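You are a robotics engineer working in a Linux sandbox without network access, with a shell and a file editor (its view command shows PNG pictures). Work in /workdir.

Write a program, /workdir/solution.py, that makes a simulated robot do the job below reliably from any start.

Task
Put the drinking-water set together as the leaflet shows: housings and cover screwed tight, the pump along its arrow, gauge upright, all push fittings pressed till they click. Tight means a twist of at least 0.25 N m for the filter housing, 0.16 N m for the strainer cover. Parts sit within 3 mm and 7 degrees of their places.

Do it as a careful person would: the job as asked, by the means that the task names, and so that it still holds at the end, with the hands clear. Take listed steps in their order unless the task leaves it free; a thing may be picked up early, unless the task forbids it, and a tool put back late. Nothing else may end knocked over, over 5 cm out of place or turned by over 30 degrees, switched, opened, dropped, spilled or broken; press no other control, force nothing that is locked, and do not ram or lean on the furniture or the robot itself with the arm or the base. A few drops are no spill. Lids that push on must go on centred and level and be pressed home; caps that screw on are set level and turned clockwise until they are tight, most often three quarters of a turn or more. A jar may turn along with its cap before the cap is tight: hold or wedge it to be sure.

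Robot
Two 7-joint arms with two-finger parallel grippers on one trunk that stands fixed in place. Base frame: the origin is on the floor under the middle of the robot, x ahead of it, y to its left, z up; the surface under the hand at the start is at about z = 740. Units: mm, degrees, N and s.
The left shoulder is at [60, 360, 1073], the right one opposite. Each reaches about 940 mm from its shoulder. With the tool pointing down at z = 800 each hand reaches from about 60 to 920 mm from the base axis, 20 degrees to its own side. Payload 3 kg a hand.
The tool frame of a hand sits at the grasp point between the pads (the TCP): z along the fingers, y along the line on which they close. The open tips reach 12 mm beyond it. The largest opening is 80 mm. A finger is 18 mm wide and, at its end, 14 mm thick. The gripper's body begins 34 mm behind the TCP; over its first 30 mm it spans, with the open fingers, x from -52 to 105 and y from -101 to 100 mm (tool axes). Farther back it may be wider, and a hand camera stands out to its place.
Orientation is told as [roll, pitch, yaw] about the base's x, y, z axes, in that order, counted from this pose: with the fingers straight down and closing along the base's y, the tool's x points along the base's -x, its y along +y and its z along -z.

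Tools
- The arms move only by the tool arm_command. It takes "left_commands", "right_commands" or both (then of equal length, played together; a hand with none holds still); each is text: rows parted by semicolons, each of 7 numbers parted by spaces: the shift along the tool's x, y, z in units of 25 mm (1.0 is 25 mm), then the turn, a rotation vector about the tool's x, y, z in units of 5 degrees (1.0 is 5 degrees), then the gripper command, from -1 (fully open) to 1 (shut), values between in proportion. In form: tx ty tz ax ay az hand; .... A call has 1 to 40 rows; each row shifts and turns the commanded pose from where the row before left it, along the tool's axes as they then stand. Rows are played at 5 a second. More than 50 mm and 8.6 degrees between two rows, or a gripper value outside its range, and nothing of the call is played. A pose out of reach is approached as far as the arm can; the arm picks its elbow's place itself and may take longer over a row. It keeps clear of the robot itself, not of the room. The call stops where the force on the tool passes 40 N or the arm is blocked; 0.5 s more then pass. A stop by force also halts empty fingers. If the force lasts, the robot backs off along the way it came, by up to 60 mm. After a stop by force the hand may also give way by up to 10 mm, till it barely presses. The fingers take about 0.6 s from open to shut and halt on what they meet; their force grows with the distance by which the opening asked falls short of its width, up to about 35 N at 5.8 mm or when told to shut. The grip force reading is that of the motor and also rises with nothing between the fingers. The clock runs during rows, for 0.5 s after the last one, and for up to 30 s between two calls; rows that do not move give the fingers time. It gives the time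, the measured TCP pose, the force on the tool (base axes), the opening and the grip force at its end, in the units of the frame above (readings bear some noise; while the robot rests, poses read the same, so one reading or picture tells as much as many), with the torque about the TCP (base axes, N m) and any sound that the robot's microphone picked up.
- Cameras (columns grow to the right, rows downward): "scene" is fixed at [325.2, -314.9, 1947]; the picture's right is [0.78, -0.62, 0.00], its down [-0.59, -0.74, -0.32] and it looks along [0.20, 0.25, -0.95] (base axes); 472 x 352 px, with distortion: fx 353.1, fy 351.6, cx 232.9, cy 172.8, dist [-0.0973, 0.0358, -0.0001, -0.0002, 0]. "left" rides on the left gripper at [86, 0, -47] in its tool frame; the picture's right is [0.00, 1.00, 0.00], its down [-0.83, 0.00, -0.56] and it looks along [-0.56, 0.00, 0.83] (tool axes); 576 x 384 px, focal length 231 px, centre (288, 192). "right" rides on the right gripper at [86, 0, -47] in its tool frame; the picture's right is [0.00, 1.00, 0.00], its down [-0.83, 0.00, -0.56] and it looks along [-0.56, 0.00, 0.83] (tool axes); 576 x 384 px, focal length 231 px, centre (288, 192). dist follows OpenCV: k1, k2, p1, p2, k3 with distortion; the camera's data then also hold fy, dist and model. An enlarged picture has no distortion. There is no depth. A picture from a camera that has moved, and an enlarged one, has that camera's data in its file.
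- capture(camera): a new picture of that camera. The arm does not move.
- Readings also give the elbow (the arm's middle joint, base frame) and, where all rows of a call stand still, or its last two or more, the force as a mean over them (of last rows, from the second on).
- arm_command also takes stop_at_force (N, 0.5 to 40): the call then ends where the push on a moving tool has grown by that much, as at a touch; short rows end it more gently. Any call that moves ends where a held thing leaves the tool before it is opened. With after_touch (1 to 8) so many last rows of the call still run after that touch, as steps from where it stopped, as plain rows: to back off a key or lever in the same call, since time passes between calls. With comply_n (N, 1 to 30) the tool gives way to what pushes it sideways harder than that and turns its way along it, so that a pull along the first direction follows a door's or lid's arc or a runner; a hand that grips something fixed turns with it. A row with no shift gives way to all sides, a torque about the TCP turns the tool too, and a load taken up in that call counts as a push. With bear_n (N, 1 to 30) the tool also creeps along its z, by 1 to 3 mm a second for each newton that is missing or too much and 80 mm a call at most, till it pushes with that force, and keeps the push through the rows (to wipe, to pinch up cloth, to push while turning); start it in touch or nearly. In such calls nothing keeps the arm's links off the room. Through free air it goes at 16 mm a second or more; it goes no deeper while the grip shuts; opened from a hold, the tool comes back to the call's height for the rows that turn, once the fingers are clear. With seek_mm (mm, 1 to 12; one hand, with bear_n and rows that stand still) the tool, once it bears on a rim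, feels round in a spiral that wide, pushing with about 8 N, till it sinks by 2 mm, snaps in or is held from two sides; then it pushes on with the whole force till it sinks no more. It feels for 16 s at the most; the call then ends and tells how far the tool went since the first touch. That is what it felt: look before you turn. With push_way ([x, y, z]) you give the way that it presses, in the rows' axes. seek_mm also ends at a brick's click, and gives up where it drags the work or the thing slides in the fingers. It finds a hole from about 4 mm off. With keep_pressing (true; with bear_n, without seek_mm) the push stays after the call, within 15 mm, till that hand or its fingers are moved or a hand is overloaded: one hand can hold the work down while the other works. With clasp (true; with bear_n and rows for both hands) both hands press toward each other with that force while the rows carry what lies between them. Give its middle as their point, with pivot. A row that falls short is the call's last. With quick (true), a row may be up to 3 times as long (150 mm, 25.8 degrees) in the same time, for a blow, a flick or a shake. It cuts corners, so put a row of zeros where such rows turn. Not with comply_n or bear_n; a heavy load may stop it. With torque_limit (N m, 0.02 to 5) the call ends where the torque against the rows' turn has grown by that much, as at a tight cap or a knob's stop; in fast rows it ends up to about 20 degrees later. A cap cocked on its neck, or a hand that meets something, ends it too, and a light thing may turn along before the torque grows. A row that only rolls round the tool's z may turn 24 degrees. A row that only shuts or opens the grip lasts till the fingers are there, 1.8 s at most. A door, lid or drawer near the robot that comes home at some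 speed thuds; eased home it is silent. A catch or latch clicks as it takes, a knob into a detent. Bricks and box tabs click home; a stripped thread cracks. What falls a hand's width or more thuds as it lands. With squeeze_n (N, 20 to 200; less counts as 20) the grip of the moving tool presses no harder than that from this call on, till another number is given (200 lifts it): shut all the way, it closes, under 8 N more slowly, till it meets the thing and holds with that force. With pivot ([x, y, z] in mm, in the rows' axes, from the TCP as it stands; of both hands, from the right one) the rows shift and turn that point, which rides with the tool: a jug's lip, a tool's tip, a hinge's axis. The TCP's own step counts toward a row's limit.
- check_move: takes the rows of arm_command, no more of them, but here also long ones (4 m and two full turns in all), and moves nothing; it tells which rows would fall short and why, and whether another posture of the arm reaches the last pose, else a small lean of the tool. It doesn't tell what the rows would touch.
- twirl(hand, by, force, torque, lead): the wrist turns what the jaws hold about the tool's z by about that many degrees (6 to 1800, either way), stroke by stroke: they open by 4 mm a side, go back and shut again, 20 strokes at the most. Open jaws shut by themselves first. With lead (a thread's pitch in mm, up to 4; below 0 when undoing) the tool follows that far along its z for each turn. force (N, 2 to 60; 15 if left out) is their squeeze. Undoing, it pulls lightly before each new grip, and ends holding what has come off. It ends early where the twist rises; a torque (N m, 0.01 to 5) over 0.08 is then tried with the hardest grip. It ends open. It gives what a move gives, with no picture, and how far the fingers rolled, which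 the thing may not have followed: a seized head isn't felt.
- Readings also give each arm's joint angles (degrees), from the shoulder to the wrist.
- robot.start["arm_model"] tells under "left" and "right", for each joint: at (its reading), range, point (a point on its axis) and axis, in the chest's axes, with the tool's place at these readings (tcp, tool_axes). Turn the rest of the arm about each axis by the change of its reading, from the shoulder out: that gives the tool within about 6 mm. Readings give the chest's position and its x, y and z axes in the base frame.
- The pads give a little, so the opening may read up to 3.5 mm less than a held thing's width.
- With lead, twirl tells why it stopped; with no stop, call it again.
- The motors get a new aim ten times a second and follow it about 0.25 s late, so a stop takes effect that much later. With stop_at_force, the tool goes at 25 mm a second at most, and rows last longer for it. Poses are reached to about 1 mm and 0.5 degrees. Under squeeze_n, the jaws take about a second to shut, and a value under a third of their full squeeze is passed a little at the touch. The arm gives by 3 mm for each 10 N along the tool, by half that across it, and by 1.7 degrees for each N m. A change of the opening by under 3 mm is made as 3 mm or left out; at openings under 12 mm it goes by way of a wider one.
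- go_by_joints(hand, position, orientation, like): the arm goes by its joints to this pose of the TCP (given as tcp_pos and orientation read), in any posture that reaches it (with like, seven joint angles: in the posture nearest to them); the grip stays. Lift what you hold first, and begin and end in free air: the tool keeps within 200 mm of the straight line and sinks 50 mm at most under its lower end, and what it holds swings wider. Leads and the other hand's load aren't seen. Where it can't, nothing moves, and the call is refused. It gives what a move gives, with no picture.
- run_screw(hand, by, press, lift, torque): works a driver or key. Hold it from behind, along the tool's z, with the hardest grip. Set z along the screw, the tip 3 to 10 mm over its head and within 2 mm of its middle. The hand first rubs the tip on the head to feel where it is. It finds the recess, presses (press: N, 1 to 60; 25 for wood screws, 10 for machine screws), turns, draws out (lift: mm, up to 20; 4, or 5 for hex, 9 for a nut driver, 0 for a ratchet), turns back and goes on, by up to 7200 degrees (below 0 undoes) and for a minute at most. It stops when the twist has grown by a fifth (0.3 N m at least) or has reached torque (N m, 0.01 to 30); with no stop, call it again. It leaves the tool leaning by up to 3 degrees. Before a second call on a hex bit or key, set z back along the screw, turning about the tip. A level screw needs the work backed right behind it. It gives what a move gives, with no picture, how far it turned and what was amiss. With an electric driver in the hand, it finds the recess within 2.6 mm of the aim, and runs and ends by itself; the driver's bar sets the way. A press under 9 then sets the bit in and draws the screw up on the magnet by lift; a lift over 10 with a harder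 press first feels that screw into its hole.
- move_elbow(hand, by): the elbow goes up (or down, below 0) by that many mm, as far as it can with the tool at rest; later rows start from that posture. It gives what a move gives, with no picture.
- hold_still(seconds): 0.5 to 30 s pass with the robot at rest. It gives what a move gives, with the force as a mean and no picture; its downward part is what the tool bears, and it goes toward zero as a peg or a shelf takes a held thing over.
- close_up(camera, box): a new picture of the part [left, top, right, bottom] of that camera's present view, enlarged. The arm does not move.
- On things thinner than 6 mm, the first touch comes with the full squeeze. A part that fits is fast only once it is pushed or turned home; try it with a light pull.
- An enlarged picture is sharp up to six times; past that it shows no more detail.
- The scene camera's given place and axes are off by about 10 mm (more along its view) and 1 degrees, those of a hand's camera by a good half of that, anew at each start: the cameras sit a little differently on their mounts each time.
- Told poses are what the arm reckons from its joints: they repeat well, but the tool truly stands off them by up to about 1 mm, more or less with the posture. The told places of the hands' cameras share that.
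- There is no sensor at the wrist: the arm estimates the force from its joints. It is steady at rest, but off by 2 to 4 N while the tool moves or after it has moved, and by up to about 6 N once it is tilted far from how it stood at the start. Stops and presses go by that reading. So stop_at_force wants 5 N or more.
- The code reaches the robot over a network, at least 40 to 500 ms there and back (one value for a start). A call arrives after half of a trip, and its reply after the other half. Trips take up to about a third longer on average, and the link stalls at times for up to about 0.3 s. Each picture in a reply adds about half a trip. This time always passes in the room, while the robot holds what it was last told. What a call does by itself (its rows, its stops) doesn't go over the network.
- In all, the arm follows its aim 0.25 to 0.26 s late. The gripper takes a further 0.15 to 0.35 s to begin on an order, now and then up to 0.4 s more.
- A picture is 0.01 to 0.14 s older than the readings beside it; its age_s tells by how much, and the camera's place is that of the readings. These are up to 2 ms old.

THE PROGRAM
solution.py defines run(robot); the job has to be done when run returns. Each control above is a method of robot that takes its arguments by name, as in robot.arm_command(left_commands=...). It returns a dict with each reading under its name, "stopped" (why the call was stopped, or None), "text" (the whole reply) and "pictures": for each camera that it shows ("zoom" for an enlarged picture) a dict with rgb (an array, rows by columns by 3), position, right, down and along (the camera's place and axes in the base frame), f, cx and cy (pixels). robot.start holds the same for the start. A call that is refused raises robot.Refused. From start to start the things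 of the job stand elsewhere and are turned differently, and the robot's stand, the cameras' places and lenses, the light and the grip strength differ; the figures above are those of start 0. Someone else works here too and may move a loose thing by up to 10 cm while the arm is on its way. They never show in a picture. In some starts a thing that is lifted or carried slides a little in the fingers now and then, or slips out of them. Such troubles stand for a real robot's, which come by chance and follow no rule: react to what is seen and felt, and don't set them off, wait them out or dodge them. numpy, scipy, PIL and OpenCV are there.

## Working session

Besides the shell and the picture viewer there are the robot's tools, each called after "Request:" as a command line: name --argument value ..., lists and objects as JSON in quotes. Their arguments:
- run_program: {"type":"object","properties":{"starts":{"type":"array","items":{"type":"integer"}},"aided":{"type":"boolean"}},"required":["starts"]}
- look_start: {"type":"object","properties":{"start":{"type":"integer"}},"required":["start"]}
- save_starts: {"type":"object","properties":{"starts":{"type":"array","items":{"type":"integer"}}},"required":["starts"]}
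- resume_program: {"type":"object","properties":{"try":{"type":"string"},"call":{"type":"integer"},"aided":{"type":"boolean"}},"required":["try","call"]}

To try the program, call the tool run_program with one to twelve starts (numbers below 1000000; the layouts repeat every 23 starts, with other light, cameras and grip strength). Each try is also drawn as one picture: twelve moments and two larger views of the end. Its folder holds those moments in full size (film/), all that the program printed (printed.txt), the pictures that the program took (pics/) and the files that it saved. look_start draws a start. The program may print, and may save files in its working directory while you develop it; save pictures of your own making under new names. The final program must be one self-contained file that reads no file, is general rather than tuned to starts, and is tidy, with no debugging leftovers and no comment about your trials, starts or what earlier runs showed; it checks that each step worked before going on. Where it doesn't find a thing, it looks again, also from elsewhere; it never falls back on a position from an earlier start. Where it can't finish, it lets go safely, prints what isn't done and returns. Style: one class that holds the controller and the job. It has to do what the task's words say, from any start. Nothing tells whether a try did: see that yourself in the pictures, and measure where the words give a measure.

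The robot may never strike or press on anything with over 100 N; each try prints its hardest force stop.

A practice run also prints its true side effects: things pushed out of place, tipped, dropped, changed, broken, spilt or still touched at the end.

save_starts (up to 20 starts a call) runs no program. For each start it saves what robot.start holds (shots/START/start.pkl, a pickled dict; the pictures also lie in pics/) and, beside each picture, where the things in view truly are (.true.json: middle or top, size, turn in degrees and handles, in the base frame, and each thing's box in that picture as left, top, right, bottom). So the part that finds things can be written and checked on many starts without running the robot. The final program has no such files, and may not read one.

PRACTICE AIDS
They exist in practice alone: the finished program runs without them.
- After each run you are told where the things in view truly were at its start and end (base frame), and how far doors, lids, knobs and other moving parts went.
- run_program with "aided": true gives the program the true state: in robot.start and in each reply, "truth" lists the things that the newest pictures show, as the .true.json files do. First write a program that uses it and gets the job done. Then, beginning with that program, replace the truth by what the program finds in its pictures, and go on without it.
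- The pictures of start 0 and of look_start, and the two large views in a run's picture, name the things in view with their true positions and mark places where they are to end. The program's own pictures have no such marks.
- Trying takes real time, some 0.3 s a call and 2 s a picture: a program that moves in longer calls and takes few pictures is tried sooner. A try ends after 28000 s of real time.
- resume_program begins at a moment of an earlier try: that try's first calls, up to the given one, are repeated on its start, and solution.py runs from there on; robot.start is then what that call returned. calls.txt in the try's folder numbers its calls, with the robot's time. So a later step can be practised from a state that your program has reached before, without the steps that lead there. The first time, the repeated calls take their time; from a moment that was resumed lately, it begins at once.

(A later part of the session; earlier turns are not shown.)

```bash
cd /workdir && ls -la . src dev && wc -l src/*.py dev/*.py
```

```text
.:
total 72
drwxr-xr-x  9 agent agent  4096 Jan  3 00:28 .
drwxr-xr-x 22 root  root   4096 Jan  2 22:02 ..
drwxr-xr-x  2 agent agent  4096 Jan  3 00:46 __pycache__
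drwxr-xr-x  2 agent agent  4096 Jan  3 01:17 dev
drwxr-xr-x  2 agent agent  4096 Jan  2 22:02 pics
drwxr-xr-x 24 agent agent  4096 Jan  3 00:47 runs
drwxr-xr-x 25 agent agent  4096 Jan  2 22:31 shots
-rw-r--r--  1 agent agent 31423 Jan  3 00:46 solution.py
drwxr-xr-x  2 agent agent  4096 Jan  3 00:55 src
drwxr-xr-x  3 agent agent  4096 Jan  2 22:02 start0

dev:
total 84
drwxr-xr-x 2 agent agent  4096 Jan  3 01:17 .
drwxr-xr-x 9 agent agent  4096 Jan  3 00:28 ..
-rw-r--r-- 1 agent agent  2460 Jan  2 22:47 ba.py
-rw-r--r-- 1 agent agent  2679 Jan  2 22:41 base.py
-rw-r--r-- 1 agent agent  7635 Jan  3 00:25 cal.pkl
-rw-r--r-- 1 agent agent  1120 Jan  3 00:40 e1.py
-rw-r--r-- 1 agent agent  1096 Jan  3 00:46 e2.py
-rw-r--r-- 1 agent agent  2839 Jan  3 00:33 exp_base.py
-rw-r--r-- 1 agent agent 35844 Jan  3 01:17 gt.pkl
-rw-r--r-- 1 agent agent  4092 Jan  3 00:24 lib.py
-rwxr-xr-x 1 agent agent   111 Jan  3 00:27 mk.sh
-rw-r--r-- 1 agent agent   523 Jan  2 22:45 mont.py

src:
total 56
drwxr-xr-x 2 agent agent  4096 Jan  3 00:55 .
drwxr-xr-x 9 agent agent  4096 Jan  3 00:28 ..
-rw-r--r-- 1 agent agent   495 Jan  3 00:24 00_head.py
-rw-r--r-- 1 agent agent  7601 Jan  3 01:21 10_geom.py
-rw-r--r-- 1 agent agent  6033 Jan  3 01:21 20_models.py
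-rw-r--r-- 1 agent agent  7382 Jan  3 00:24 30_fit.py
-rw-r--r-- 1 agent agent 12532 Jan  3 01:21 40_find.py
-rw-r--r-- 1 agent agent  4076 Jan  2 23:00 50_arm.py
   13 src/00_head.py
  185 src/10_geom.py
  112 src/20_models.py
  138 src/30_fit.py
  229 src/40_find.py
   76 src/50_arm.py
   50 dev/ba.py
   56 dev/base.py
   19 dev/e1.py
   19 dev/e2.py
   48 dev/exp_base.py
   65 dev/lib.py
    9 dev/mont.py
 1019 total
```

```bash
cd /workdir && cat src/00_head.py src/10_geom.py src/20_models.py
```

```text
"""Puts the drinking-water set together as its leaflet shows.

Parts are found and measured by fitting their shapes to the hand cameras' pictures. A small planner
picks grasps, and regrasps on the table, that the arms reach without touching anything else.
Units are mm, degrees and N; poses are 4 x 4 matrices in the base frame.
"""
from types import SimpleNamespace as Record

import cv2
import numpy as np
from scipy.optimize import least_squares
from scipy.spatial.transform import Rotation

# ---------------------------------------------------------------- poses

X, Y, Z = np.eye(3)
DOWN = np.diag([-1.0, 1.0, -1.0])


def turn(vector):
    """Rotation matrix (or matrices) of a rotation vector in degrees."""
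    return Rotation.from_rotvec(np.radians(vector)).as_matrix()


def turn_of(matrix):
    return np.degrees(Rotation.from_matrix(matrix).as_rotvec())


def pose(place=(0, 0, 0), axes=np.eye(3)):
    place, axes = np.asarray(place, float), np.asarray(axes, float)
    result = np.zeros(np.broadcast_shapes(place.shape[:-1], axes.shape[:-2]) + (4, 4))
    result[..., :3, :3], result[..., :3, 3], result[..., 3, 3] = axes, place, 1
    return result


def inverse(frame):
    axes = np.swapaxes(frame[..., :3, :3], -1, -2)
    return pose(-(axes @ frame[..., :3, 3:])[..., 0], axes)


def carry(frame, points):
    """Points of a frame (or of each of many frames) in the frame's parent."""
    points = np.asarray(points, float)
    place = frame[..., :3, 3] if points.ndim == 1 else frame[..., None, :3, 3]
    return points @ np.swapaxes(frame[..., :3, :3], -1, -2) + place


def shifted(frame, by):
    return pose(frame[..., :3, 3] + by, frame[..., :3, :3])


def nudge(step):
    """The small motion [shift, turn]."""
    return pose(step[:3], turn(step[3:6]))


def norm(vectors):
    return np.linalg.norm(vectors, axis=-1)


def unit(vectors):
    return vectors / np.maximum(norm(vectors), 1e-9)[..., None]


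def angle_between(a, b):
    return np.degrees(np.arccos(np.clip(np.sum(unit(a) * unit(b), -1), -1, 1)))


def heading(vector):
    return np.degrees(np.arctan2(vector[..., 1], vector[..., 0]))


def wrap(angle):
    return (angle + 180) % 360 - 180


# ---------------------------------------------------------------- shapes

def rod(colour, radius, start, end, at=(0, 0), axis=2, taper=None, rims=(0, 1)):
    """A cylinder along a main axis; with taper, the radius at its end, a cone."""
    radii = radius, radius if taper is None else taper
    centre = np.insert(np.array(at, float), axis, (start + end) / 2)
    half = np.insert(np.full(2, float(max(radii))), axis, (end - start) / 2)
    ends = [circle(radii[i], np.insert(np.array(at, float), axis, (start, end)[i]), axis) for i in (0, 1)]
    return Record(colour=colour, centre=centre, half=half, axis=axis, radii=radii,
                  rims=[ends[i] for i in rims], corners=np.vstack(ends))


def block(colour, xs, ys, zs):
    low, high = np.array([xs, ys, zs], float).T
    corners = np.where(np.indices((2, 2, 2)).reshape(3, -1).T, high, low)
    return Record(colour=colour, centre=(low + high) / 2, half=(high - low) / 2, axis=None, corners=corners)


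def circle(radius, centre, axis=2, count=24):
    angles = np.linspace(0, 2 * np.pi, count, endpoint=False)
    return np.insert(radius * np.c_[np.cos(angles), np.sin(angles)], axis, 0, axis=1) + centre


def spot(colour, radius, centre, facing=1):
    """A round mark or hole on a level face."""
    return Record(colour=colour, corners=circle(radius, centre), facing=facing, round=True)


def patch(colour, corners, height):
    """A flat mark on an upper face."""
    corners = np.array([(x, y, height) for x, y in corners], float)
    return Record(colour=colour, corners=corners, facing=1, round=False)


def along_line(a, b, spacing):
    count = max(2, int(round(norm(b - a) / spacing)))
    return a + (np.arange(count)[:, None] + 0.5) / count * (b - a), np.tile(unit(b - a), (count, 1))


def along_circle(corners, spacing):
    centre = corners.mean(0)
    u, v = corners[0] - centre, corners[len(corners) // 4] - centre
    angles = np.linspace(0, 2 * np.pi, max(10, int(round(2 * np.pi * norm(u) / spacing))), endpoint=False)[:, None]
    return centre + np.cos(angles) * u + np.sin(angles) * v, unit(np.cos(angles) * v - np.sin(angles) * u)


def shape(solids, marks=(), spacing=2.0, clear=False):
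    """A rigid thing of solids and flat marks, with points and tangents along its fixed edges."""
    edges = []
    for solid in solids:
        if solid.axis is None:
            edges += [along_line(solid.corners[i], solid.corners[i | bit], spacing)
                      for i in range(8) for bit in (1, 2, 4) if not i & bit]
        else:
            edges += [along_circle(rim, spacing) for rim in solid.rims]
    for mark in marks:
        mark.bearer = np.argmin([distance_to([solid], mark.corners).max() for solid in solids])
        if mark.round:
            edges.append(along_circle(mark.corners, spacing))
        else:
            edges += [along_line(a, b, spacing) for a, b in zip(mark.corners, np.roll(mark.corners, 1, 0))]
    hull = np.vstack([solid.corners for solid in solids])
    low, high = hull.min(0), hull.max(0)
    return Record(solids=solids, marks=marks, spacing=spacing, clear=clear, hull=hull,
                  middle=(low + high) / 2, reach=norm(hull - (low + high) / 2).max(),
                  points=np.vstack([e[0] for e in edges]), tangents=np.vstack([e[1] for e in edges]))


def hidden(solids, points, eye, shrink=0.3):
    """Which points have one of the solids between themselves and the eye."""
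    result = np.zeros(len(points), bool)
    ray = eye - points + 1e-7
    for solid in solids:
        start, half = points - solid.centre, np.maximum(solid.half - shrink, 0.05)
        a, b = (-half - start) / ray, (half - start) / ray
        enter, leave = np.minimum(a, b).max(1), np.maximum(a, b).min(1)
        if solid.axis is not None:
            across = [i for i in range(3) if i != solid.axis]
            s, d = start[:, across], ray[:, across]
            square = (d * d).sum(1)
            nearest = -(s * d).sum(1) / square
            room = (min(solid.radii) - shrink) ** 2 - ((s + nearest[:, None] * d) ** 2).sum(1)
            span = np.sign(room) * np.sqrt(np.abs(room) / square)
            enter, leave = np.maximum(enter, nearest - span), np.minimum(leave, nearest + span)
        result |= np.maximum(enter, 0) < np.minimum(leave, 1)
    return result


def outline(model, eye):
    """Points and tangents of a shape's edges and of its round solids' flanks as seen from the eye."""
    points, tangents = [model.points], [model.tangents]
    for solid in model.solids:
        if solid.axis is None or solid.half[solid.axis] < 0.9:
            continue
        axis = np.eye(3)[solid.axis]
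        toward = (eye - solid.centre) * (1 - axis)
        cosine = np.mean(solid.radii) / max(norm(toward), 1e-6)
        if cosine < 0.9:
            for side in (-1, 1):
                out = cosine * unit(toward) + side * np.sqrt(1 - cosine ** 2) * np.cross(axis, unit(toward))
                line = along_line(solid.centre - axis * solid.half + solid.radii[0] * out,
                                  solid.centre + axis * solid.half + solid.radii[1] * out, model.spacing)
                points.append(line[0])
                tangents.append(line[1])
    return np.vstack(points), np.vstack(tangents)


def distance_to(solids, points):
    """Signed distance of points from the nearest of the solids."""
    result = np.full(points.shape[:-1], np.inf)
    for solid in solids:
        offset = np.abs(points - solid.centre)
        if solid.axis is None:
            excess = offset - solid.half
        else:
            u, v = (i for i in range(3) if i != solid.axis)
            excess = np.stack([np.hypot(offset[..., u], offset[..., v]) - max(solid.radii),
                               offset[..., solid.axis] - solid.half[solid.axis]], -1)
        result = np.minimum(result, norm(np.maximum(excess, 0)) + np.minimum(excess.max(-1), 0))
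    return result


# ---------------------------------------------------------------- the set

TABLE = 740.0
PLATE_TOP = TABLE + 23
BACK, FRONT = 42.0, -45.0
HEADS = [(BACK, 88.0), (BACK, 0.0), (BACK, -88.0)]
STRAINER, GAUGE_SOCKET, INLET, OUTLET = (FRONT, 137.0), (FRONT, -140.0), (BACK, 152.0), (BACK, -152.0)
RISERS = [(FRONT, 83.0), (FRONT, -83.0)]


def arrow(x, half, neck, barb, shaft, height):
    """A red arrow that points along -y."""
    side = [(x + barb, -neck), (x + shaft, -neck), (x + shaft, half)]
    return patch("red", [(x, -half)] + side + [(2 * x - u, v) for u, v in side[::-1]], height)


def plate_shape():
    """The base plate: origin in the middle of its top, x away from the robot."""
    solids = [block("white", (-84.5, 84.5), (-179.3, 179.3), (-23, 0))]
    marks = []
    for at in HEADS:
        solids += [rod("white", 21, 0, 21, at), rod("white", 5, 21, 36, at, rims=()),
                   rod("white", 5, 36, 39, at, taper=3, rims=(1,))]
    solids += [rod("white", 13.9, 0, 12.6, STRAINER), rod("white", 8, 12.6, 24, STRAINER, rims=()),
               rod("white", 8, 24, 27, STRAINER, taper=6.2, rims=(1,))]
    for at, height in ((INLET, 20), (OUTLET, 20), (GAUGE_SOCKET, 20), (RISERS[0], 50), (RISERS[1], 50)):
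        solids.append(rod("grey", 8.8, 0, height, at))
        marks.append(spot("black", 4.8, (*at, height)))
    for side in (-1, 1):
        solids += [block("grey", sorted((FRONT + side * 23, FRONT + side * 26)), (-47, 47), (0, 8)),
                   block("grey", (FRONT - 23, FRONT + 23), sorted((side * 44, side * 47)), (0, 8))]
    return shape(solids, marks, 3.0)


def tube_shape(colour, radius, bore, height, side=None, hole="black"):
    solids = [rod(side or colour, radius, 0, height)]
    marks = [spot(colour, radius, (0, 0, height)), spot(colour, radius, (0, 0, 0), -1)] if side else []
    return shape(solids, marks + [spot(hole, bore, (0, 0, height)), spot(hole, bore, (0, 0, 0), -1)])


def cup_shape(radius, bore, height):
    return shape([rod("clear", radius, 0, height - 2.3), rod("clear", radius, height - 2.3, height, taper=radius - 3.6, rims=(1,)),
                  rod("clear", bore, 0, height - 4.9)], clear=True)


def stem(at=(0, 0)):
    return [rod("white", 3.3, 0, 2.2, at, taper=4.6), rod("white", 4.6, 2.2, 14, at, rims=(1,))]


def pump_shape():
    solids = [block("black", (-22, 22), (-43, 43), (0, 4)), block("black", (-17.5, 17.5), (10, 42), (4, 30)),
              rod("grey", 13, -40, 10, (0, 19.5), axis=1), block("black", (-11, 11), (-40, 40), (29, 36))]
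    solids += [rod("grey", 9, 36, 50, (0, y)) for y in (-28, 28)]
    marks = [spot("black", 4.9, (0, y, 50)) for y in (-28, 28)]
    marks += [patch("white", [(-9.3, -17.3), (9.3, -17.3), (9.3, 17.3), (-9.3, 17.3)], 36), arrow(0, 15.4, 1.8, 8.1, 2.5, 36)]
    return shape(solids, marks)


def link_shape():
    solids = [rod("blue", 5, -13.4, 13.4, (0, 30), axis=1, rims=())]
    for side in (-1, 1):
        at = (0, side * 27.5)
        solids += stem(at) + [rod("white", 8, 14, 36.7, at), rod("white", 8, 36.7, 39, at, taper=5.5, rims=(1,)),
                              rod("white", 7.5, *sorted((side * 13.4, side * 27.5)), (0, 30), axis=1, rims=(int(side < 0),))]
    return shape(solids, spacing=1.5)


def tail_shape(colour):
    barbs = [rod(colour, 5.5, z, z + 5, taper=4.4) for z in (32, 37, 42)]
    return shape(stem() + [rod(colour, 9, 14, 28), rod(colour, 4.4, 28, 32, rims=(0,))] + barbs, spacing=1.0)


def gauge_shape():
    solids = stem() + [rod("grey", 7, 14, 22.5), rod("black", 19, 22.5, 37.5), rod("black", 19, 37.5, 39, taper=17.1, rims=())]
    label = patch("blue", [(-15.2, -4.8), (-10.2, -4.8), (-10.2, 4.8), (-15.2, 4.8)], 39)
    needle = patch("black", [(0.4, 0.4), (-0.4, -0.4), (-11.2, 10.6), (-10.6, 11.2)], 39)
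    return shape(solids, [spot("white", 17.1, (0, 0, 39)), spot("black", 2, (0, 0, 39)), label, needle], 1.2)


PLATE = plate_shape()
UPRIGHT, LYING, OVERTURNED = np.eye(3), turn(90 * Y), turn(180 * Y)


def kind(name, model, rests, spins=1, level=TABLE, bulk=()):
    """A sort of thing. rests: the ways it can lie, the usual ones first; spins: how often it repeats about z."""
    return Record(name=name, shape=model, rests=rests, spins=spins, level=level, solids=model.solids + list(bulk))


ROUND = 24
LEAFLET = kind("leaflet", shape([block("paper", (0, 1), (-211, 211), (0, 302))], spacing=6), [turn(30 * Y)],
               bulk=[block("grey", (0, 120), (-211, 211), (0, 302))])
BOARD = kind("board", shape([block("orange", (-48.5, 48.5), (-101.5, 101.5), (0, 17))], spacing=4), [UPRIGHT], 2)
RACK = kind("rack", shape([block("orange", (-123, 123), ys, (0, 8)) for ys in ((-15, -9), (9, 15))], spacing=4), [UPRIGHT], 2)
RING = kind("seal ring", tube_shape("red", 29, 22.8, 5, hole="grey"), [UPRIGHT], ROUND, TABLE + 8)
CARTRIDGES = [kind(colour + " cartridge", tube_shape(colour, 17, 5.56, 70), [UPRIGHT, LYING], ROUND)
              for colour in ("white", "black", "orange")]
HOUSING = kind("filter housing", cup_shape(27.5, 23, 105), [LYING, UPRIGHT, OVERTURNED], ROUND)
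MESH = kind("strainer mesh", tube_shape("black", 11.4, 8.8, 34), [UPRIGHT, LYING], ROUND)
COVER = kind("strainer cover", cup_shape(20, 15, 56), [LYING, UPRIGHT, OVERTURNED], ROUND)
PUMP = kind("pump", pump_shape(), [UPRIGHT, turn(99 * Y), turn(-99 * Y)])
LINK = kind("link pipe", link_shape(), [LYING, UPRIGHT, OVERTURNED], 2)
TAILS = [kind(colour + " hose tail", tail_shape(colour), [LYING, UPRIGHT, OVERTURNED], ROUND) for colour in ("blue", "green")]
GAUGE = kind("gauge", gauge_shape(), [UPRIGHT, OVERTURNED, LYING, turn(55 * Y)])


def finger_solids(opening, margin=0.0):
    """The two fingers in the tool's frame."""
    return [block("hand", (-width - margin, width + margin), sorted((side * (opening / 2 + inner - margin), side * (opening / 2 + outer + margin))),
                  (back - margin, front + margin))
            for side in (-1, 1) for width, inner, outer, back, front in ((9, 0, 14, -8, 12), (10, 2, 21, -22, -8), (11, 7, 27, -36, -22))]
```

```bash
cd /workdir && cat src/30_fit.py src/40_find.py src/50_arm.py
```

```text
# ---------------------------------------------------------------- fitting shapes to edges

TONES = np.array([[0.30, 0.59, 0.11], [0.9, -0.75, -0.15], [-0.3, -0.6, 0.9]], np.float32)


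def make_view(picture, mount):
    """A picture with its camera's pose, corrected by the mount's error."""
    axes = np.array([picture["right"], picture["down"], picture["along"]]).T
    told = pose(picture["position"], Rotation.from_matrix(axes).as_matrix())
    rgb = np.asarray(picture["rgb"], np.float32)
    return Record(told=told, camera=told @ mount, f=picture["f"], centre=np.array([picture["cx"], picture["cy"]]) - 0.5,
                  rgb=rgb, tones=cv2.GaussianBlur(rgb @ TONES.T, (0, 0), 0.7), blockers=[])


def pixels(view, points, camera=None):
    camera = view.camera if camera is None else camera
    local = (points - camera[:3, 3]) @ camera[:3, :3]
    return view.centre + view.f * local[..., :2] / np.maximum(local[..., 2:], 1)


def on_level(view, spots, height):
    """Where the rays through pixels meet a level."""
    spots = (np.asarray(spots, float) - view.centre) / view.f
    rays = np.concatenate([spots, np.ones_like(spots[..., :1])], -1) @ view.camera[:3, :3].T
    eye = view.camera[:3, 3]
    return eye + rays * (height - eye[2]) / np.minimum(rays[..., 2:], -1e-3)


def in_picture(view, spots, border=3):
    return np.all((spots > border) & (spots < np.array(view.rgb.shape[1::-1]) - 1 - border), -1)


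def blocked(view, points):
    """Which points lie behind one of the view's blockers (solids and their pose)."""
    result = np.zeros(len(points), bool)
    for solids, frame in view.blockers:
        back = inverse(frame)
        result |= hidden(solids, carry(back, points), carry(back, view.camera[:3, 3]))
    return result


def seen_edges(view, model, frame):
    """The visible edge points of a shape at a pose, with their pixels and normals in the picture."""
    eye = carry(inverse(frame), view.camera[:3, 3])
    points, tangents = outline(model, eye)
    spots = pixels(view, carry(frame, points))
    along = pixels(view, carry(frame, points + 0.1 * tangents)) - spots
    scale = view.f / norm(points - eye)
    keep = in_picture(view, spots) & (norm(along) > 0.03 * scale)
    if not model.clear:
        keep[keep] = ~hidden(model.solids, points[keep], eye)
    keep[keep] = ~blocked(view, carry(frame, points[keep]))
    return Record(points=points[keep], spots=spots[keep], normals=unit(along[keep])[:, ::-1] * (1, -1),
                  scale=view.f / norm(model.middle - eye), keep=keep)


def find_steps(view, edges, span, contrast):
    """For each edge point the offsets (mm) and weights of the clearest colour steps along its normal."""
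    stride = max(0.5, span * edges.scale / 40)
    offsets = np.arange(-span * edges.scale - 3 * stride - 2, span * edges.scale + 3 * stride + 2, stride)
    line = edges.spots[:, None] + offsets[:, None] * edges.normals[:, None]
    profile = 0
    for side in (-2, -1, 0, 1, 2):
        grid = (line + side * max(0.7, stride) * edges.normals[:, None, ::-1] * (1, -1)).astype(np.float32)
        profile = profile + cv2.remap(view.tones, grid, None, cv2.INTER_LINEAR, borderMode=cv2.BORDER_REPLICATE) / 5
    gap = max(1, int(round(1 / stride)))
    slope = norm(profile[:, 2 * gap:] - profile[:, :-2 * gap])
    before, here, after = slope[:, :-2], slope[:, 1:-1], slope[:, 2:]
    peaks = np.where((here > before) & (here >= after), here, 0)
    fine = 0.5 * (before - after) / np.minimum(before - 2 * here + after, -1e-6)
    places = (offsets[gap + 1:-gap - 1] + stride * np.clip(fine, -1, 1)) / edges.scale
    best = np.argsort(-peaks, 1)[:, :5]
    strength = np.take_along_axis(peaks, best, 1)
    return np.take_along_axis(places, best, 1), strength ** 2 / (strength ** 2 + contrast ** 2)


def agreement(places, weights, offsets, width):
    return weights * np.exp(-0.5 * ((places - offsets[..., None]) / width) ** 2)


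def fit_edges(views, model, arrange, spread, spans=(6, 3, 1.5), contrast=12.0, guesses=300, start=None):
    """Finds the parameters at which a shape's edges lie on colour steps in all views.

    arrange(parameters, view) gives the shape's pose and the camera's; the parameters are expected
    within their spread of zero. Returns them, their uncertainty and the share of edges that agree.
    """
    spread = np.asarray(spread, float)
    values, random = np.zeros(len(spread)) if start is None else start, np.random.default_rng(0)
    result = Record(values=values, doubt=np.diag(spread ** 2), score=0.0, count=0)
    for stage, span in enumerate(spans):
        rates, places, weights, floor = [], [], [], []
        for view in views:
            frame, camera = arrange(values, view)
            edges = seen_edges(Record(**{**vars(view), "camera": camera}), model, frame)
            if len(edges.points) < 4:
                continue
            columns = []
            for step in np.diag(spread):
                frame, camera = arrange(values + 1e-3 * step, view)
                moved = pixels(view, carry(frame, edges.points), camera) - edges.spots
                columns.append((moved * edges.normals).sum(1) / edges.scale * 1e3)
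            found = find_steps(view, edges, span, contrast)
            rates.append(np.array(columns).T)
            places.append(found[0])
            weights.append(found[1])
            floor.append(np.full(len(edges.points), 0.5 / edges.scale))
        if not rates:
            return result
        rates, places, weights, floor = (np.concatenate(x) for x in (rates, places, weights, floor))
        so_far, change = values / spread, np.zeros(len(spread))
        if stage == 0 and guesses:
            trials = random.normal(size=(guesses, len(spread))) * random.uniform(0, 1.3, (guesses, 1))
            some = slice(None, None, max(1, len(rates) // 400))
            marks = agreement(places[some], weights[some], trials @ rates[some].T, span / 5).max(2).mean(1)
            change = trials[np.argmax(marks - 0.004 * (trials ** 2).sum(1))]
        for width in np.geomspace(span / 4, span / 8, 8):
            width = np.hypot(width, floor)
            likely = agreement(places, weights, rates @ change, width[:, None])
            share = likely / (likely.sum(1, keepdims=True) + 0.25)
            trust = 0.15 / width ** 2
            matrix = rates.T @ (rates * (trust * share.sum(1))[:, None]) + np.eye(len(spread))
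            change = np.linalg.solve(matrix, rates.T @ (trust * (share * places).sum(1)) - so_far)
        values = values + change * spread
        score = agreement(places, weights, rates @ change, np.hypot(0.3, floor)[:, None]).max(1).mean()
        result = Record(values=values, doubt=np.linalg.inv(matrix) * np.outer(spread, spread), score=score, count=len(rates))
    return result


def fit_pose(views, model, frame, spread, axes=None, pivot=None, **options):
    """Fits a shape's pose near a guess; spread is for shifts and turns along the axes, about the pivot."""
    spread = np.maximum(np.asarray(spread, float), 1e-3)
    about = pose(carry(frame, model.middle) if pivot is None else pivot, np.eye(3) if axes is None else axes)
    local = inverse(about) @ frame
    result = fit_edges(views, model, lambda values, view: (about @ nudge(values) @ local, view.camera), spread, **options)
    result.frame = about @ nudge(result.values) @ local
    return result


# ---------------------------------------------------------------- finding things

def plan_view(view, height, low, high, step):
    """The picture as laid on a level, rows along x and columns along y; where it is valid; the points."""
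    xs, ys = (np.arange(a, b, step) for a, b in zip(low, high))
    points = np.stack([*np.meshgrid(xs, ys, indexing="ij"), np.full((len(xs), len(ys)), height)], -1)
    spots = pixels(view, points).astype(np.float32)
    valid = in_picture(view, spots) & (cv2.remap(covered(view), spots, None, cv2.INTER_NEAREST) == 0)
    return cv2.remap(view.rgb, spots, None, cv2.INTER_LINEAR), valid, points


def fill(image, spots, value):
    spots = np.clip(spots, -4000, 4000)
    cv2.fillConvexPoly(image, cv2.convexHull(np.round(spots * 8).astype(np.int32)), value, shift=3)


def covered(view):
    """The pixels that the view's blockers cover."""
    mask = np.zeros(view.rgb.shape[:2], np.uint8)
    for solids, frame in view.blockers:
        for solid in solids:
            fill(mask, pixels(view, carry(frame, solid.corners)), 1)
    return mask


def find_plate(view):
    """A first guess of the plate's pose, from its pale outline and the dark frame of its tray."""
    step = 3.0
    plan, valid, points = plan_view(view, PLATE_TOP, (380, -480), (960, 420), step)
    pale = np.where(valid, np.log(plan.min(2) + 20), np.nan)
    grid = np.stack([*np.meshgrid(*[np.arange(-75, 76) * step] * 2, indexing="ij"), np.zeros((151, 151))], -1)
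    rises = {(axis, sign): cv2.dilate(np.clip(np.nan_to_num(np.roll(pale, sign, axis) - np.roll(pale, -sign, axis)), 0, 0.15), np.ones((4, 4)))
             for axis in (0, 1) for sign in (-1, 1)}
    best, frame = 0.0, None
    for yaw in range(-16, 17, 2):
        score = 0
        for centre, half in (((0, 0), PLATE.solids[0].half[:2]), ((FRONT, 0), (23, 44))):
            local = (grid @ turn(yaw * Z))[..., :2] - centre
            for (axis, sign), rise in rises.items():
                line = (np.abs(sign * local[..., axis] - half[axis]) < step / 2) & (np.abs(local[..., 1 - axis]) < half[1 - axis])
                score = score + cv2.filter2D(rise, -1, np.float32(line) / line.sum(), borderType=cv2.BORDER_CONSTANT)
        if score.max() > best:
            best, frame = score.max(), pose(points.reshape(-1, 3)[score.argmax()], turn(yaw * Z))
    return frame


MOUNT_SPREAD = np.array([7, 7, 7, 0.6, 0.6, 0.6])


def calibrate(views, plate):
    """The plate's pose and the error of a camera's mount, from views of the plate from several sides."""
    fits = [fit_pose([view], PLATE, plate, (10, 10, 6, 0.7, 0.7, 1.2), spans=(20, 10, 5, 3), guesses=1500) for view in views]
    good = [(view, fit) for view, fit in zip(views, fits) if fit.score > 0.42]
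    if len(good) < 3:
        return None

    def arrange(values, view):
        return plate @ nudge(values[:6]), view.told @ nudge(values[6:])

    def misses(values):
        gaps = [carry(inverse(arrange(values, view)[1]) @ arrange(values, view)[0], PLATE.hull[:8])
                - carry(inverse(view.camera) @ fit.frame, PLATE.hull[:8]) for view, fit in good]
        return np.r_[np.ravel(gaps) / 2, values / spread]

    spread = np.r_[20, 20, 0.5, 0.1, 0.1, 3, MOUNT_SPREAD]
    rough = least_squares(misses, np.zeros(12)).x
    fit = fit_edges([view for view, _ in good], PLATE, arrange, spread, spans=(4, 3, 2), start=rough, guesses=0)
    return Record(plate=plate @ nudge(fit.values[:6]), mount=nudge(fit.values[6:]), score=fit.score, values=fit.values, doubt=fit.doubt)


def resting(model, axes, middle, level):
    """The pose of a shape with these axes that rests on a level, its middle over a point."""
    place = np.append(middle[:2] - (axes @ model.middle)[:2], level - (model.hull @ axes[2]).min())
    return pose(place, axes)


def ramp(values, low, high):
    return np.clip((values - low) / (high - low), 0, 1)


COLOURS = ["grey", "red", "orange", "blue", "green", "white", "black", "clear", "paper"]
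BENCH_LOW, BENCH_HIGH = np.array([300.0, -780.0]), np.array([1080.0, 620.0])


def paint(view):
    """Gives a view, for each pixel, how much it is of each colour (-1 to 1), judged against the bare table."""
    logs = np.log(cv2.GaussianBlur(view.rgb, (0, 0), 0.8) + 8)
    tones = np.stack([logs.mean(2), logs[..., 0] - logs[..., 1], logs[..., 2] - logs[..., 1]], -1)
    small = cv2.resize(tones, None, fx=0.125, fy=0.125, interpolation=cv2.INTER_NEAREST)
    grid = np.stack(np.meshgrid(*(np.arange(n) * 8 for n in small.shape[1::-1])), -1)
    ground = on_level(view, grid, TABLE)[..., :2]
    bare = np.all((ground > BENCH_LOW + 60) & (ground < BENCH_HIGH - 60), -1) & (covered(view)[::8, ::8] == 0)
    usual = np.median(small[bare] if bare.sum() > 20 else small.reshape(-1, 3), 0)
    table = usual
    for reach in (12, 8, 6):
        weight = np.float32(bare * np.exp(-(((small - table) / (0.2, 0.03, 0.04)) ** 2).sum(-1)))[..., None]
        table = (cv2.GaussianBlur(small * weight, (0, 0), reach) + 0.003 * usual) / (cv2.GaussianBlur(weight, (0, 0), reach)[..., None] + 0.003)
    light, a, b = np.moveaxis(tones - cv2.resize(table, tones.shape[1::-1]), -1, 0)
    vivid = np.hypot(a, b)
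    red = ramp(a + 1.5 * b, 0.15, 0.4) * ramp(a, 0.3, 0.55)
    teal = cv2.GaussianBlur(np.clip(-a - 0.3 * np.maximum(b, 0), -0.02, 0.08), (0, 0), 1.5)
    shares = [0.5 + 0 * a, red, ramp(a, 0.09, 0.17) * ramp(-b, 0.15, 0.25) * (1 - red),
              ramp(b - a, 0.3, 0.55) * ramp(-a, 0.05, 0.2) * ramp(b, 0.1, 0.25), ramp(-a, 0.12, 0.25) * ramp(-b, 0.12, 0.25),
              ramp(light, 0.05, 0.28) * ramp(vivid, 0.2, 0.12), ramp(-light, 0.25, 0.5) * ramp(vivid, 0.55, 0.35),
              ramp(teal, 0.008, 0.032) * ramp(np.abs(light), 0.6, 0.4) * ramp(vivid, 0.35, 0.25),
              ramp(a - b, 0.04, 0.1) * ramp(vivid, 0.35, 0.25)]
    view.colours = np.float32(np.stack(shares) * 2 - 1)


def render(view, model, frame, size, corner=(0, 0), scale=1.0):
    """The number of the colour that a shape shows in each pixel of a part of the picture; 255 beside it."""
    image = np.full(size[::-1], 255, np.uint8)
    eye = carry(inverse(frame), view.camera[:3, 3])
    for i in np.argsort([-norm(solid.centre - eye) for solid in model.solids]):
        marks = [mark for mark in model.marks if mark.bearer == i and (eye[2] - mark.corners[0, 2]) * mark.facing > 0]
        for face in [model.solids[i]] + marks:
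            fill(image, (pixels(view, carry(frame, face.corners)) - corner) * scale, COLOURS.index(face.colour))
    return image


def evidence(views, model, frame):
    """How far the colours speak for a shape at a pose: in mm2 of its seen area, and as a share of that area."""
    gains, areas, sights = 0.0, 0.0, 0.0
    for view in views:
        spots = pixels(view, carry(frame, model.hull))
        scale = view.f / max((carry(frame, model.middle) - view.camera[:3, 3]) @ view.camera[:3, 2], 30)
        border = int(min(2 + 4 * scale, 25))
        low = np.maximum(spots.min(0).astype(int) - border, 0)
        high = np.minimum(spots.max(0).astype(int) + border + 1, view.rgb.shape[1::-1])
        if np.any(high - low < 4):
            continue
        window = slice(low[1], high[1]), slice(low[0], high[0])
        labels, free = render(view, model, frame, high - low, low), view.free[window]
        inside = labels < 255
        colours = view.colours[(slice(None), *window)]
        own = [i for i in np.unique(labels[inside]) if i]
        if not own:
            continue
        around = (cv2.dilate(np.uint8(inside), np.ones((2 * border - 1,) * 2)) > cv2.dilate(np.uint8(inside), np.ones((3, 3)))) & free
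        gain = np.take_along_axis(colours, (labels * inside)[None], 0)[0][inside & free].sum() - 0.5 * np.maximum(colours[own].max(0)[around], 0).sum()
        weight = min(scale, 1.0) ** 2
        gains += weight * gain / scale ** 2
        areas += weight * (inside & free & (labels > 0)).sum() / scale ** 2
        sights += weight * min((inside & free).sum() / max(cv2.contourArea(cv2.convexHull(np.float32(spots))) * 0.6, 1), 1)
    return Record(gain=gains / max(sights, 0.3), share=gains / max(areas, 30), sights=sights)


def core_points(model, axes):
    """Points inside a resting shape, counted from its middle's foot, with the colours that they show from above."""
    frame = resting(model, axes, np.zeros(2), 0)
    random = np.random.default_rng(0)
    sizes = np.array([solid.half.prod() ** 0.67 for solid in model.solids])
    chosen = [model.solids[i] for i in random.choice(len(sizes), 150, p=sizes / sizes.sum())]
    points = np.array([solid.centre + np.maximum(solid.half - 1.5, 0) * random.uniform(-1, 1, 3) for solid in chosen])
    points = carry(frame, points[distance_to(model.solids, points) < -0.4])
    above = Record(camera=pose(1e4 * Z, DOWN), f=1e4, centre=np.array([300.0, 300.0]))
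    spots = np.round(pixels(above, points)).astype(int)
    labels = render(above, model, frame, (600, 600))[spots[:, 1], spots[:, 0]]
    keep = np.flatnonzero((labels > 0) & (labels < 255))[:40]
    return points[keep], labels[keep]


def search(views, sort, rests, level, near=None, count=5):
    """Poses at which the views' colours speak for a thing of that sort, the likeliest first."""
    step, model = 3.0, sort.shape
    low, high = (BENCH_LOW, BENCH_HIGH) if near is None else (near[:2] - 120 - model.reach, near[:2] + 120 + model.reach)
    grid = np.stack(np.meshgrid(*(np.arange(a, b, step) for a, b in zip(low, high)), indexing="ij"), -1)
    rim_width = int(model.reach / step) + 2
    layers = {}

    def layer(colour, height):
        if (colour, height) not in layers:
            total, seen = 0, 0
            for view in views:
                spots = np.float32(pixels(view, np.dstack([grid, np.full(grid.shape[:2], level + height)])))
                free = cv2.remap(np.float32(view.free), spots, None, cv2.INTER_NEAREST)
                total, seen = total + free * cv2.remap(view.colours[colour], spots, None, cv2.INTER_LINEAR), seen + free
            layers[colour, height] = np.pad(total / np.maximum(seen, 1), rim_width)
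        return layers[colour, height]

    guesses = []
    for rest in rests:
        points, labels = core_points(model, rest)
        heights = np.round(points[:, 2] / (model.reach / 6)) * (model.reach / 6)
        repeats = sort.spins if abs(rest[2, 2]) > 0.99 else 1
        yaws = np.arange(0, 360 / repeats, np.clip(500 / model.reach, 3, 15))
        scores = []
        for yaw in yaws:
            shifts = np.round(points @ turn(-yaw * Z) / step).astype(int) + rim_width
            scores.append(sum(layer(label, height)[i:i + grid.shape[0], j:j + grid.shape[1]]
                              for (i, j, _), label, height in zip(shifts, labels, heights)) / len(points))
        best, which = np.max(scores, 0), np.argmax(scores, 0)
        for _ in range(2 * count):
            cell = np.unravel_index(best.argmax(), best.shape)
            if best[cell] < 0.05:
                break
            for back in (0, 180)[:1 + (repeats == 1)]:
                guesses.append(resting(model, turn((yaws[which[cell]] + back) * Z) @ rest, grid[cell], level))
            best[norm(grid - grid[cell]) < 0.6 * model.reach] = -1
    marks = np.array([evidence(views, model, frame).gain for frame in guesses])
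    found = [climb(views, model, guesses[i]) for i in np.argsort(-marks)[:count + 1]]
    return sorted((hit for hit in found if hit.share > 0.1), key=lambda hit: -hit.gain)


def climb(views, model, frame):
    """Shifts and turns a resting pose for as long as its colours fit better."""
    best = evidence(views, model, frame)
    for size in (5.0, 2.0):
        for step in np.diag([size, size, 0, 0, 0, 60 * size / model.reach])[[0, 1, 5, 0, 1, 5]]:
            for way in (step, -step):
                for _ in range(8):
                    about = pose(carry(frame, model.middle))
                    moved = about @ nudge(way) @ inverse(about) @ frame
                    mark = evidence(views, model, moved)
                    if mark.gain <= best.gain + 1:
                        break
                    frame, best = moved, mark
    return Record(frame=frame, **vars(best))


def set_aside(views, solids, frame):
    """Keeps the pixels of a known thing out of later searches."""
    for view in views:
        mask = np.zeros(view.free.shape, np.uint8)
        for solid in solids:
            fill(mask, pixels(view, carry(frame, solid.corners)), 1)
        view.free &= cv2.dilate(mask, np.ones((3, 3))) == 0


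# ---------------------------------------------------------------- the arms

SIDES = {"left": -1, "right": 1}
SHOULDERS = {"left": np.array([60.0, 360.0, 1073.0]), "right": np.array([60.0, -360.0, 1073.0])}
UPPER_ARM, FOREARM, CRANK, WRIST_OFFSET, WRIST_BACK = 316.0, 384.0, 82.5, 88.0, 207.0
LAST_JOINT = np.arange(-200.0, 111.0, 6.0)


def posture(hand, tools):
    """The easiest posture for each tool pose: its strain (inf if out of reach), last joint, wrist and elbow."""
    tools = np.reshape(tools, (-1, 4, 4))
    x, y, z, place = (tools[:, None, :3, i] for i in range(4))
    last = np.radians(SIDES[hand] * LAST_JOINT)[:, None]
    out = np.sin(last) * y - np.cos(last) * x
    wrist = place - WRIST_BACK * z - WRIST_OFFSET * out
    span = norm(wrist - SHOULDERS[hand])
    line = (wrist - SHOULDERS[hand]) / span[..., None]
    upper, lower = np.hypot(UPPER_ARM, CRANK), np.hypot(FOREARM, CRANK)
    at_wrist = np.arccos(np.clip((lower ** 2 + span ** 2 - upper ** 2) / (2 * lower * span), -1, 1))
    lean = at_wrist + np.arctan2(CRANK, FOREARM)
    a, b = (out * line).sum(-1), (z * line).sum(-1)
    ratio = np.cos(lean) / np.hypot(a, b)
    up = unit(Z - line[..., 2:] * line)
    strains, elbows = [], []
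    for branch in (-1, 1):
        sixth = np.arctan2(a, b) + branch * np.arccos(np.clip(ratio, -1, 1))
        forearm = np.sin(sixth)[..., None] * out + np.cos(sixth)[..., None] * z
        bulge = unit(np.cos(lean)[..., None] * line - forearm)
        swivel, fifth = angle_between(bulge, up), angle_between(np.cross(bulge, line), np.cross(out, z))
        sixth = wrap(np.degrees(sixth) - 70) + 70
        margins = ((sixth + 29) / 20, (172 - sixth) / 20, (158 - fifth) / 25, (713 - span) / 35, (span - 260) / 60,
                   (LAST_JOINT + 203) / 25 + 0 * span, (114 - LAST_JOINT) / 25 + 0 * span, (65 - swivel) / 15)
        strain = (swivel / 35) ** 2 + sum(3 * np.maximum(0, 1 - margin) ** 2 for margin in margins)
        strains.append(np.where((np.abs(ratio) <= 1) & (np.min(margins, 0) > 0), strain, np.inf))
        elbows.append(wrist - lower * (np.cos(at_wrist)[..., None] * line - np.sin(at_wrist)[..., None] * bulge))
    strains, elbows = np.concatenate(strains, 1), np.concatenate(elbows, 1)
    rows, best = np.arange(len(tools)), strains.argmin(1)
    column = best % len(LAST_JOINT)
    return Record(strain=strains[rows, best], last=LAST_JOINT[column], wrist=wrist[rows, column], elbow=elbows[rows, best])


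def blend(hand, start, end, lasts, shares):
    """Tool poses between two, turning so that the last joint goes from one of its readings to the other."""
    first, second = SIDES[hand] * np.asarray(lasts, float)
    a, b = start[:3, :3] @ turn(-first * Z), end[:3, :3] @ turn(-second * Z)
    shares = np.asarray(shares, float)[:, None]
    axes = a @ turn(shares * turn_of(a.T @ b)) @ turn((first + shares * (second - first)) * Z)
    return pose(start[:3, 3] + shares * (end[:3, 3] - start[:3, 3]), axes)


def rows_through(poses, grip, stride=45.0, swing=8.0):
    """Command rows that lead straight from each pose to the next."""
    rows = []
    for start, end in zip(poses, poses[1:]):
        shift, twist = end[:3, 3] - start[:3, 3], turn_of(start[:3, :3].T @ end[:3, :3])
        count = int(max(1, np.ceil(norm(shift) / stride), np.ceil(norm(twist) / swing)))
        for i in range(count):
            axes = start[:3, :3] @ turn(twist * i / count)
            rows.append([*(axes.T @ shift / count / 25), *(twist / count / 5), grip])
    return rows


def rows_text(rows):
    return "; ".join(" ".join(f"{value:.4f}" for value in row) for row in rows)


CAMERA_AT, CAMERA_TILT = np.array([86.0, 0.0, -47.0]), 34.2


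def looking(point, bearing, slant, distance, above=10.0):
    """The tool pose whose camera sees a point from a bearing and a slant, so many degrees above its middle."""
    axes = turn(bearing * Z) @ turn((CAMERA_TILT - above - slant) * Y) @ DOWN
    eye = np.asarray(point, float) + turn(bearing * Z) @ turn(-slant * Y) @ (distance * Z)
    return pose(eye - axes @ CAMERA_AT, axes)
```

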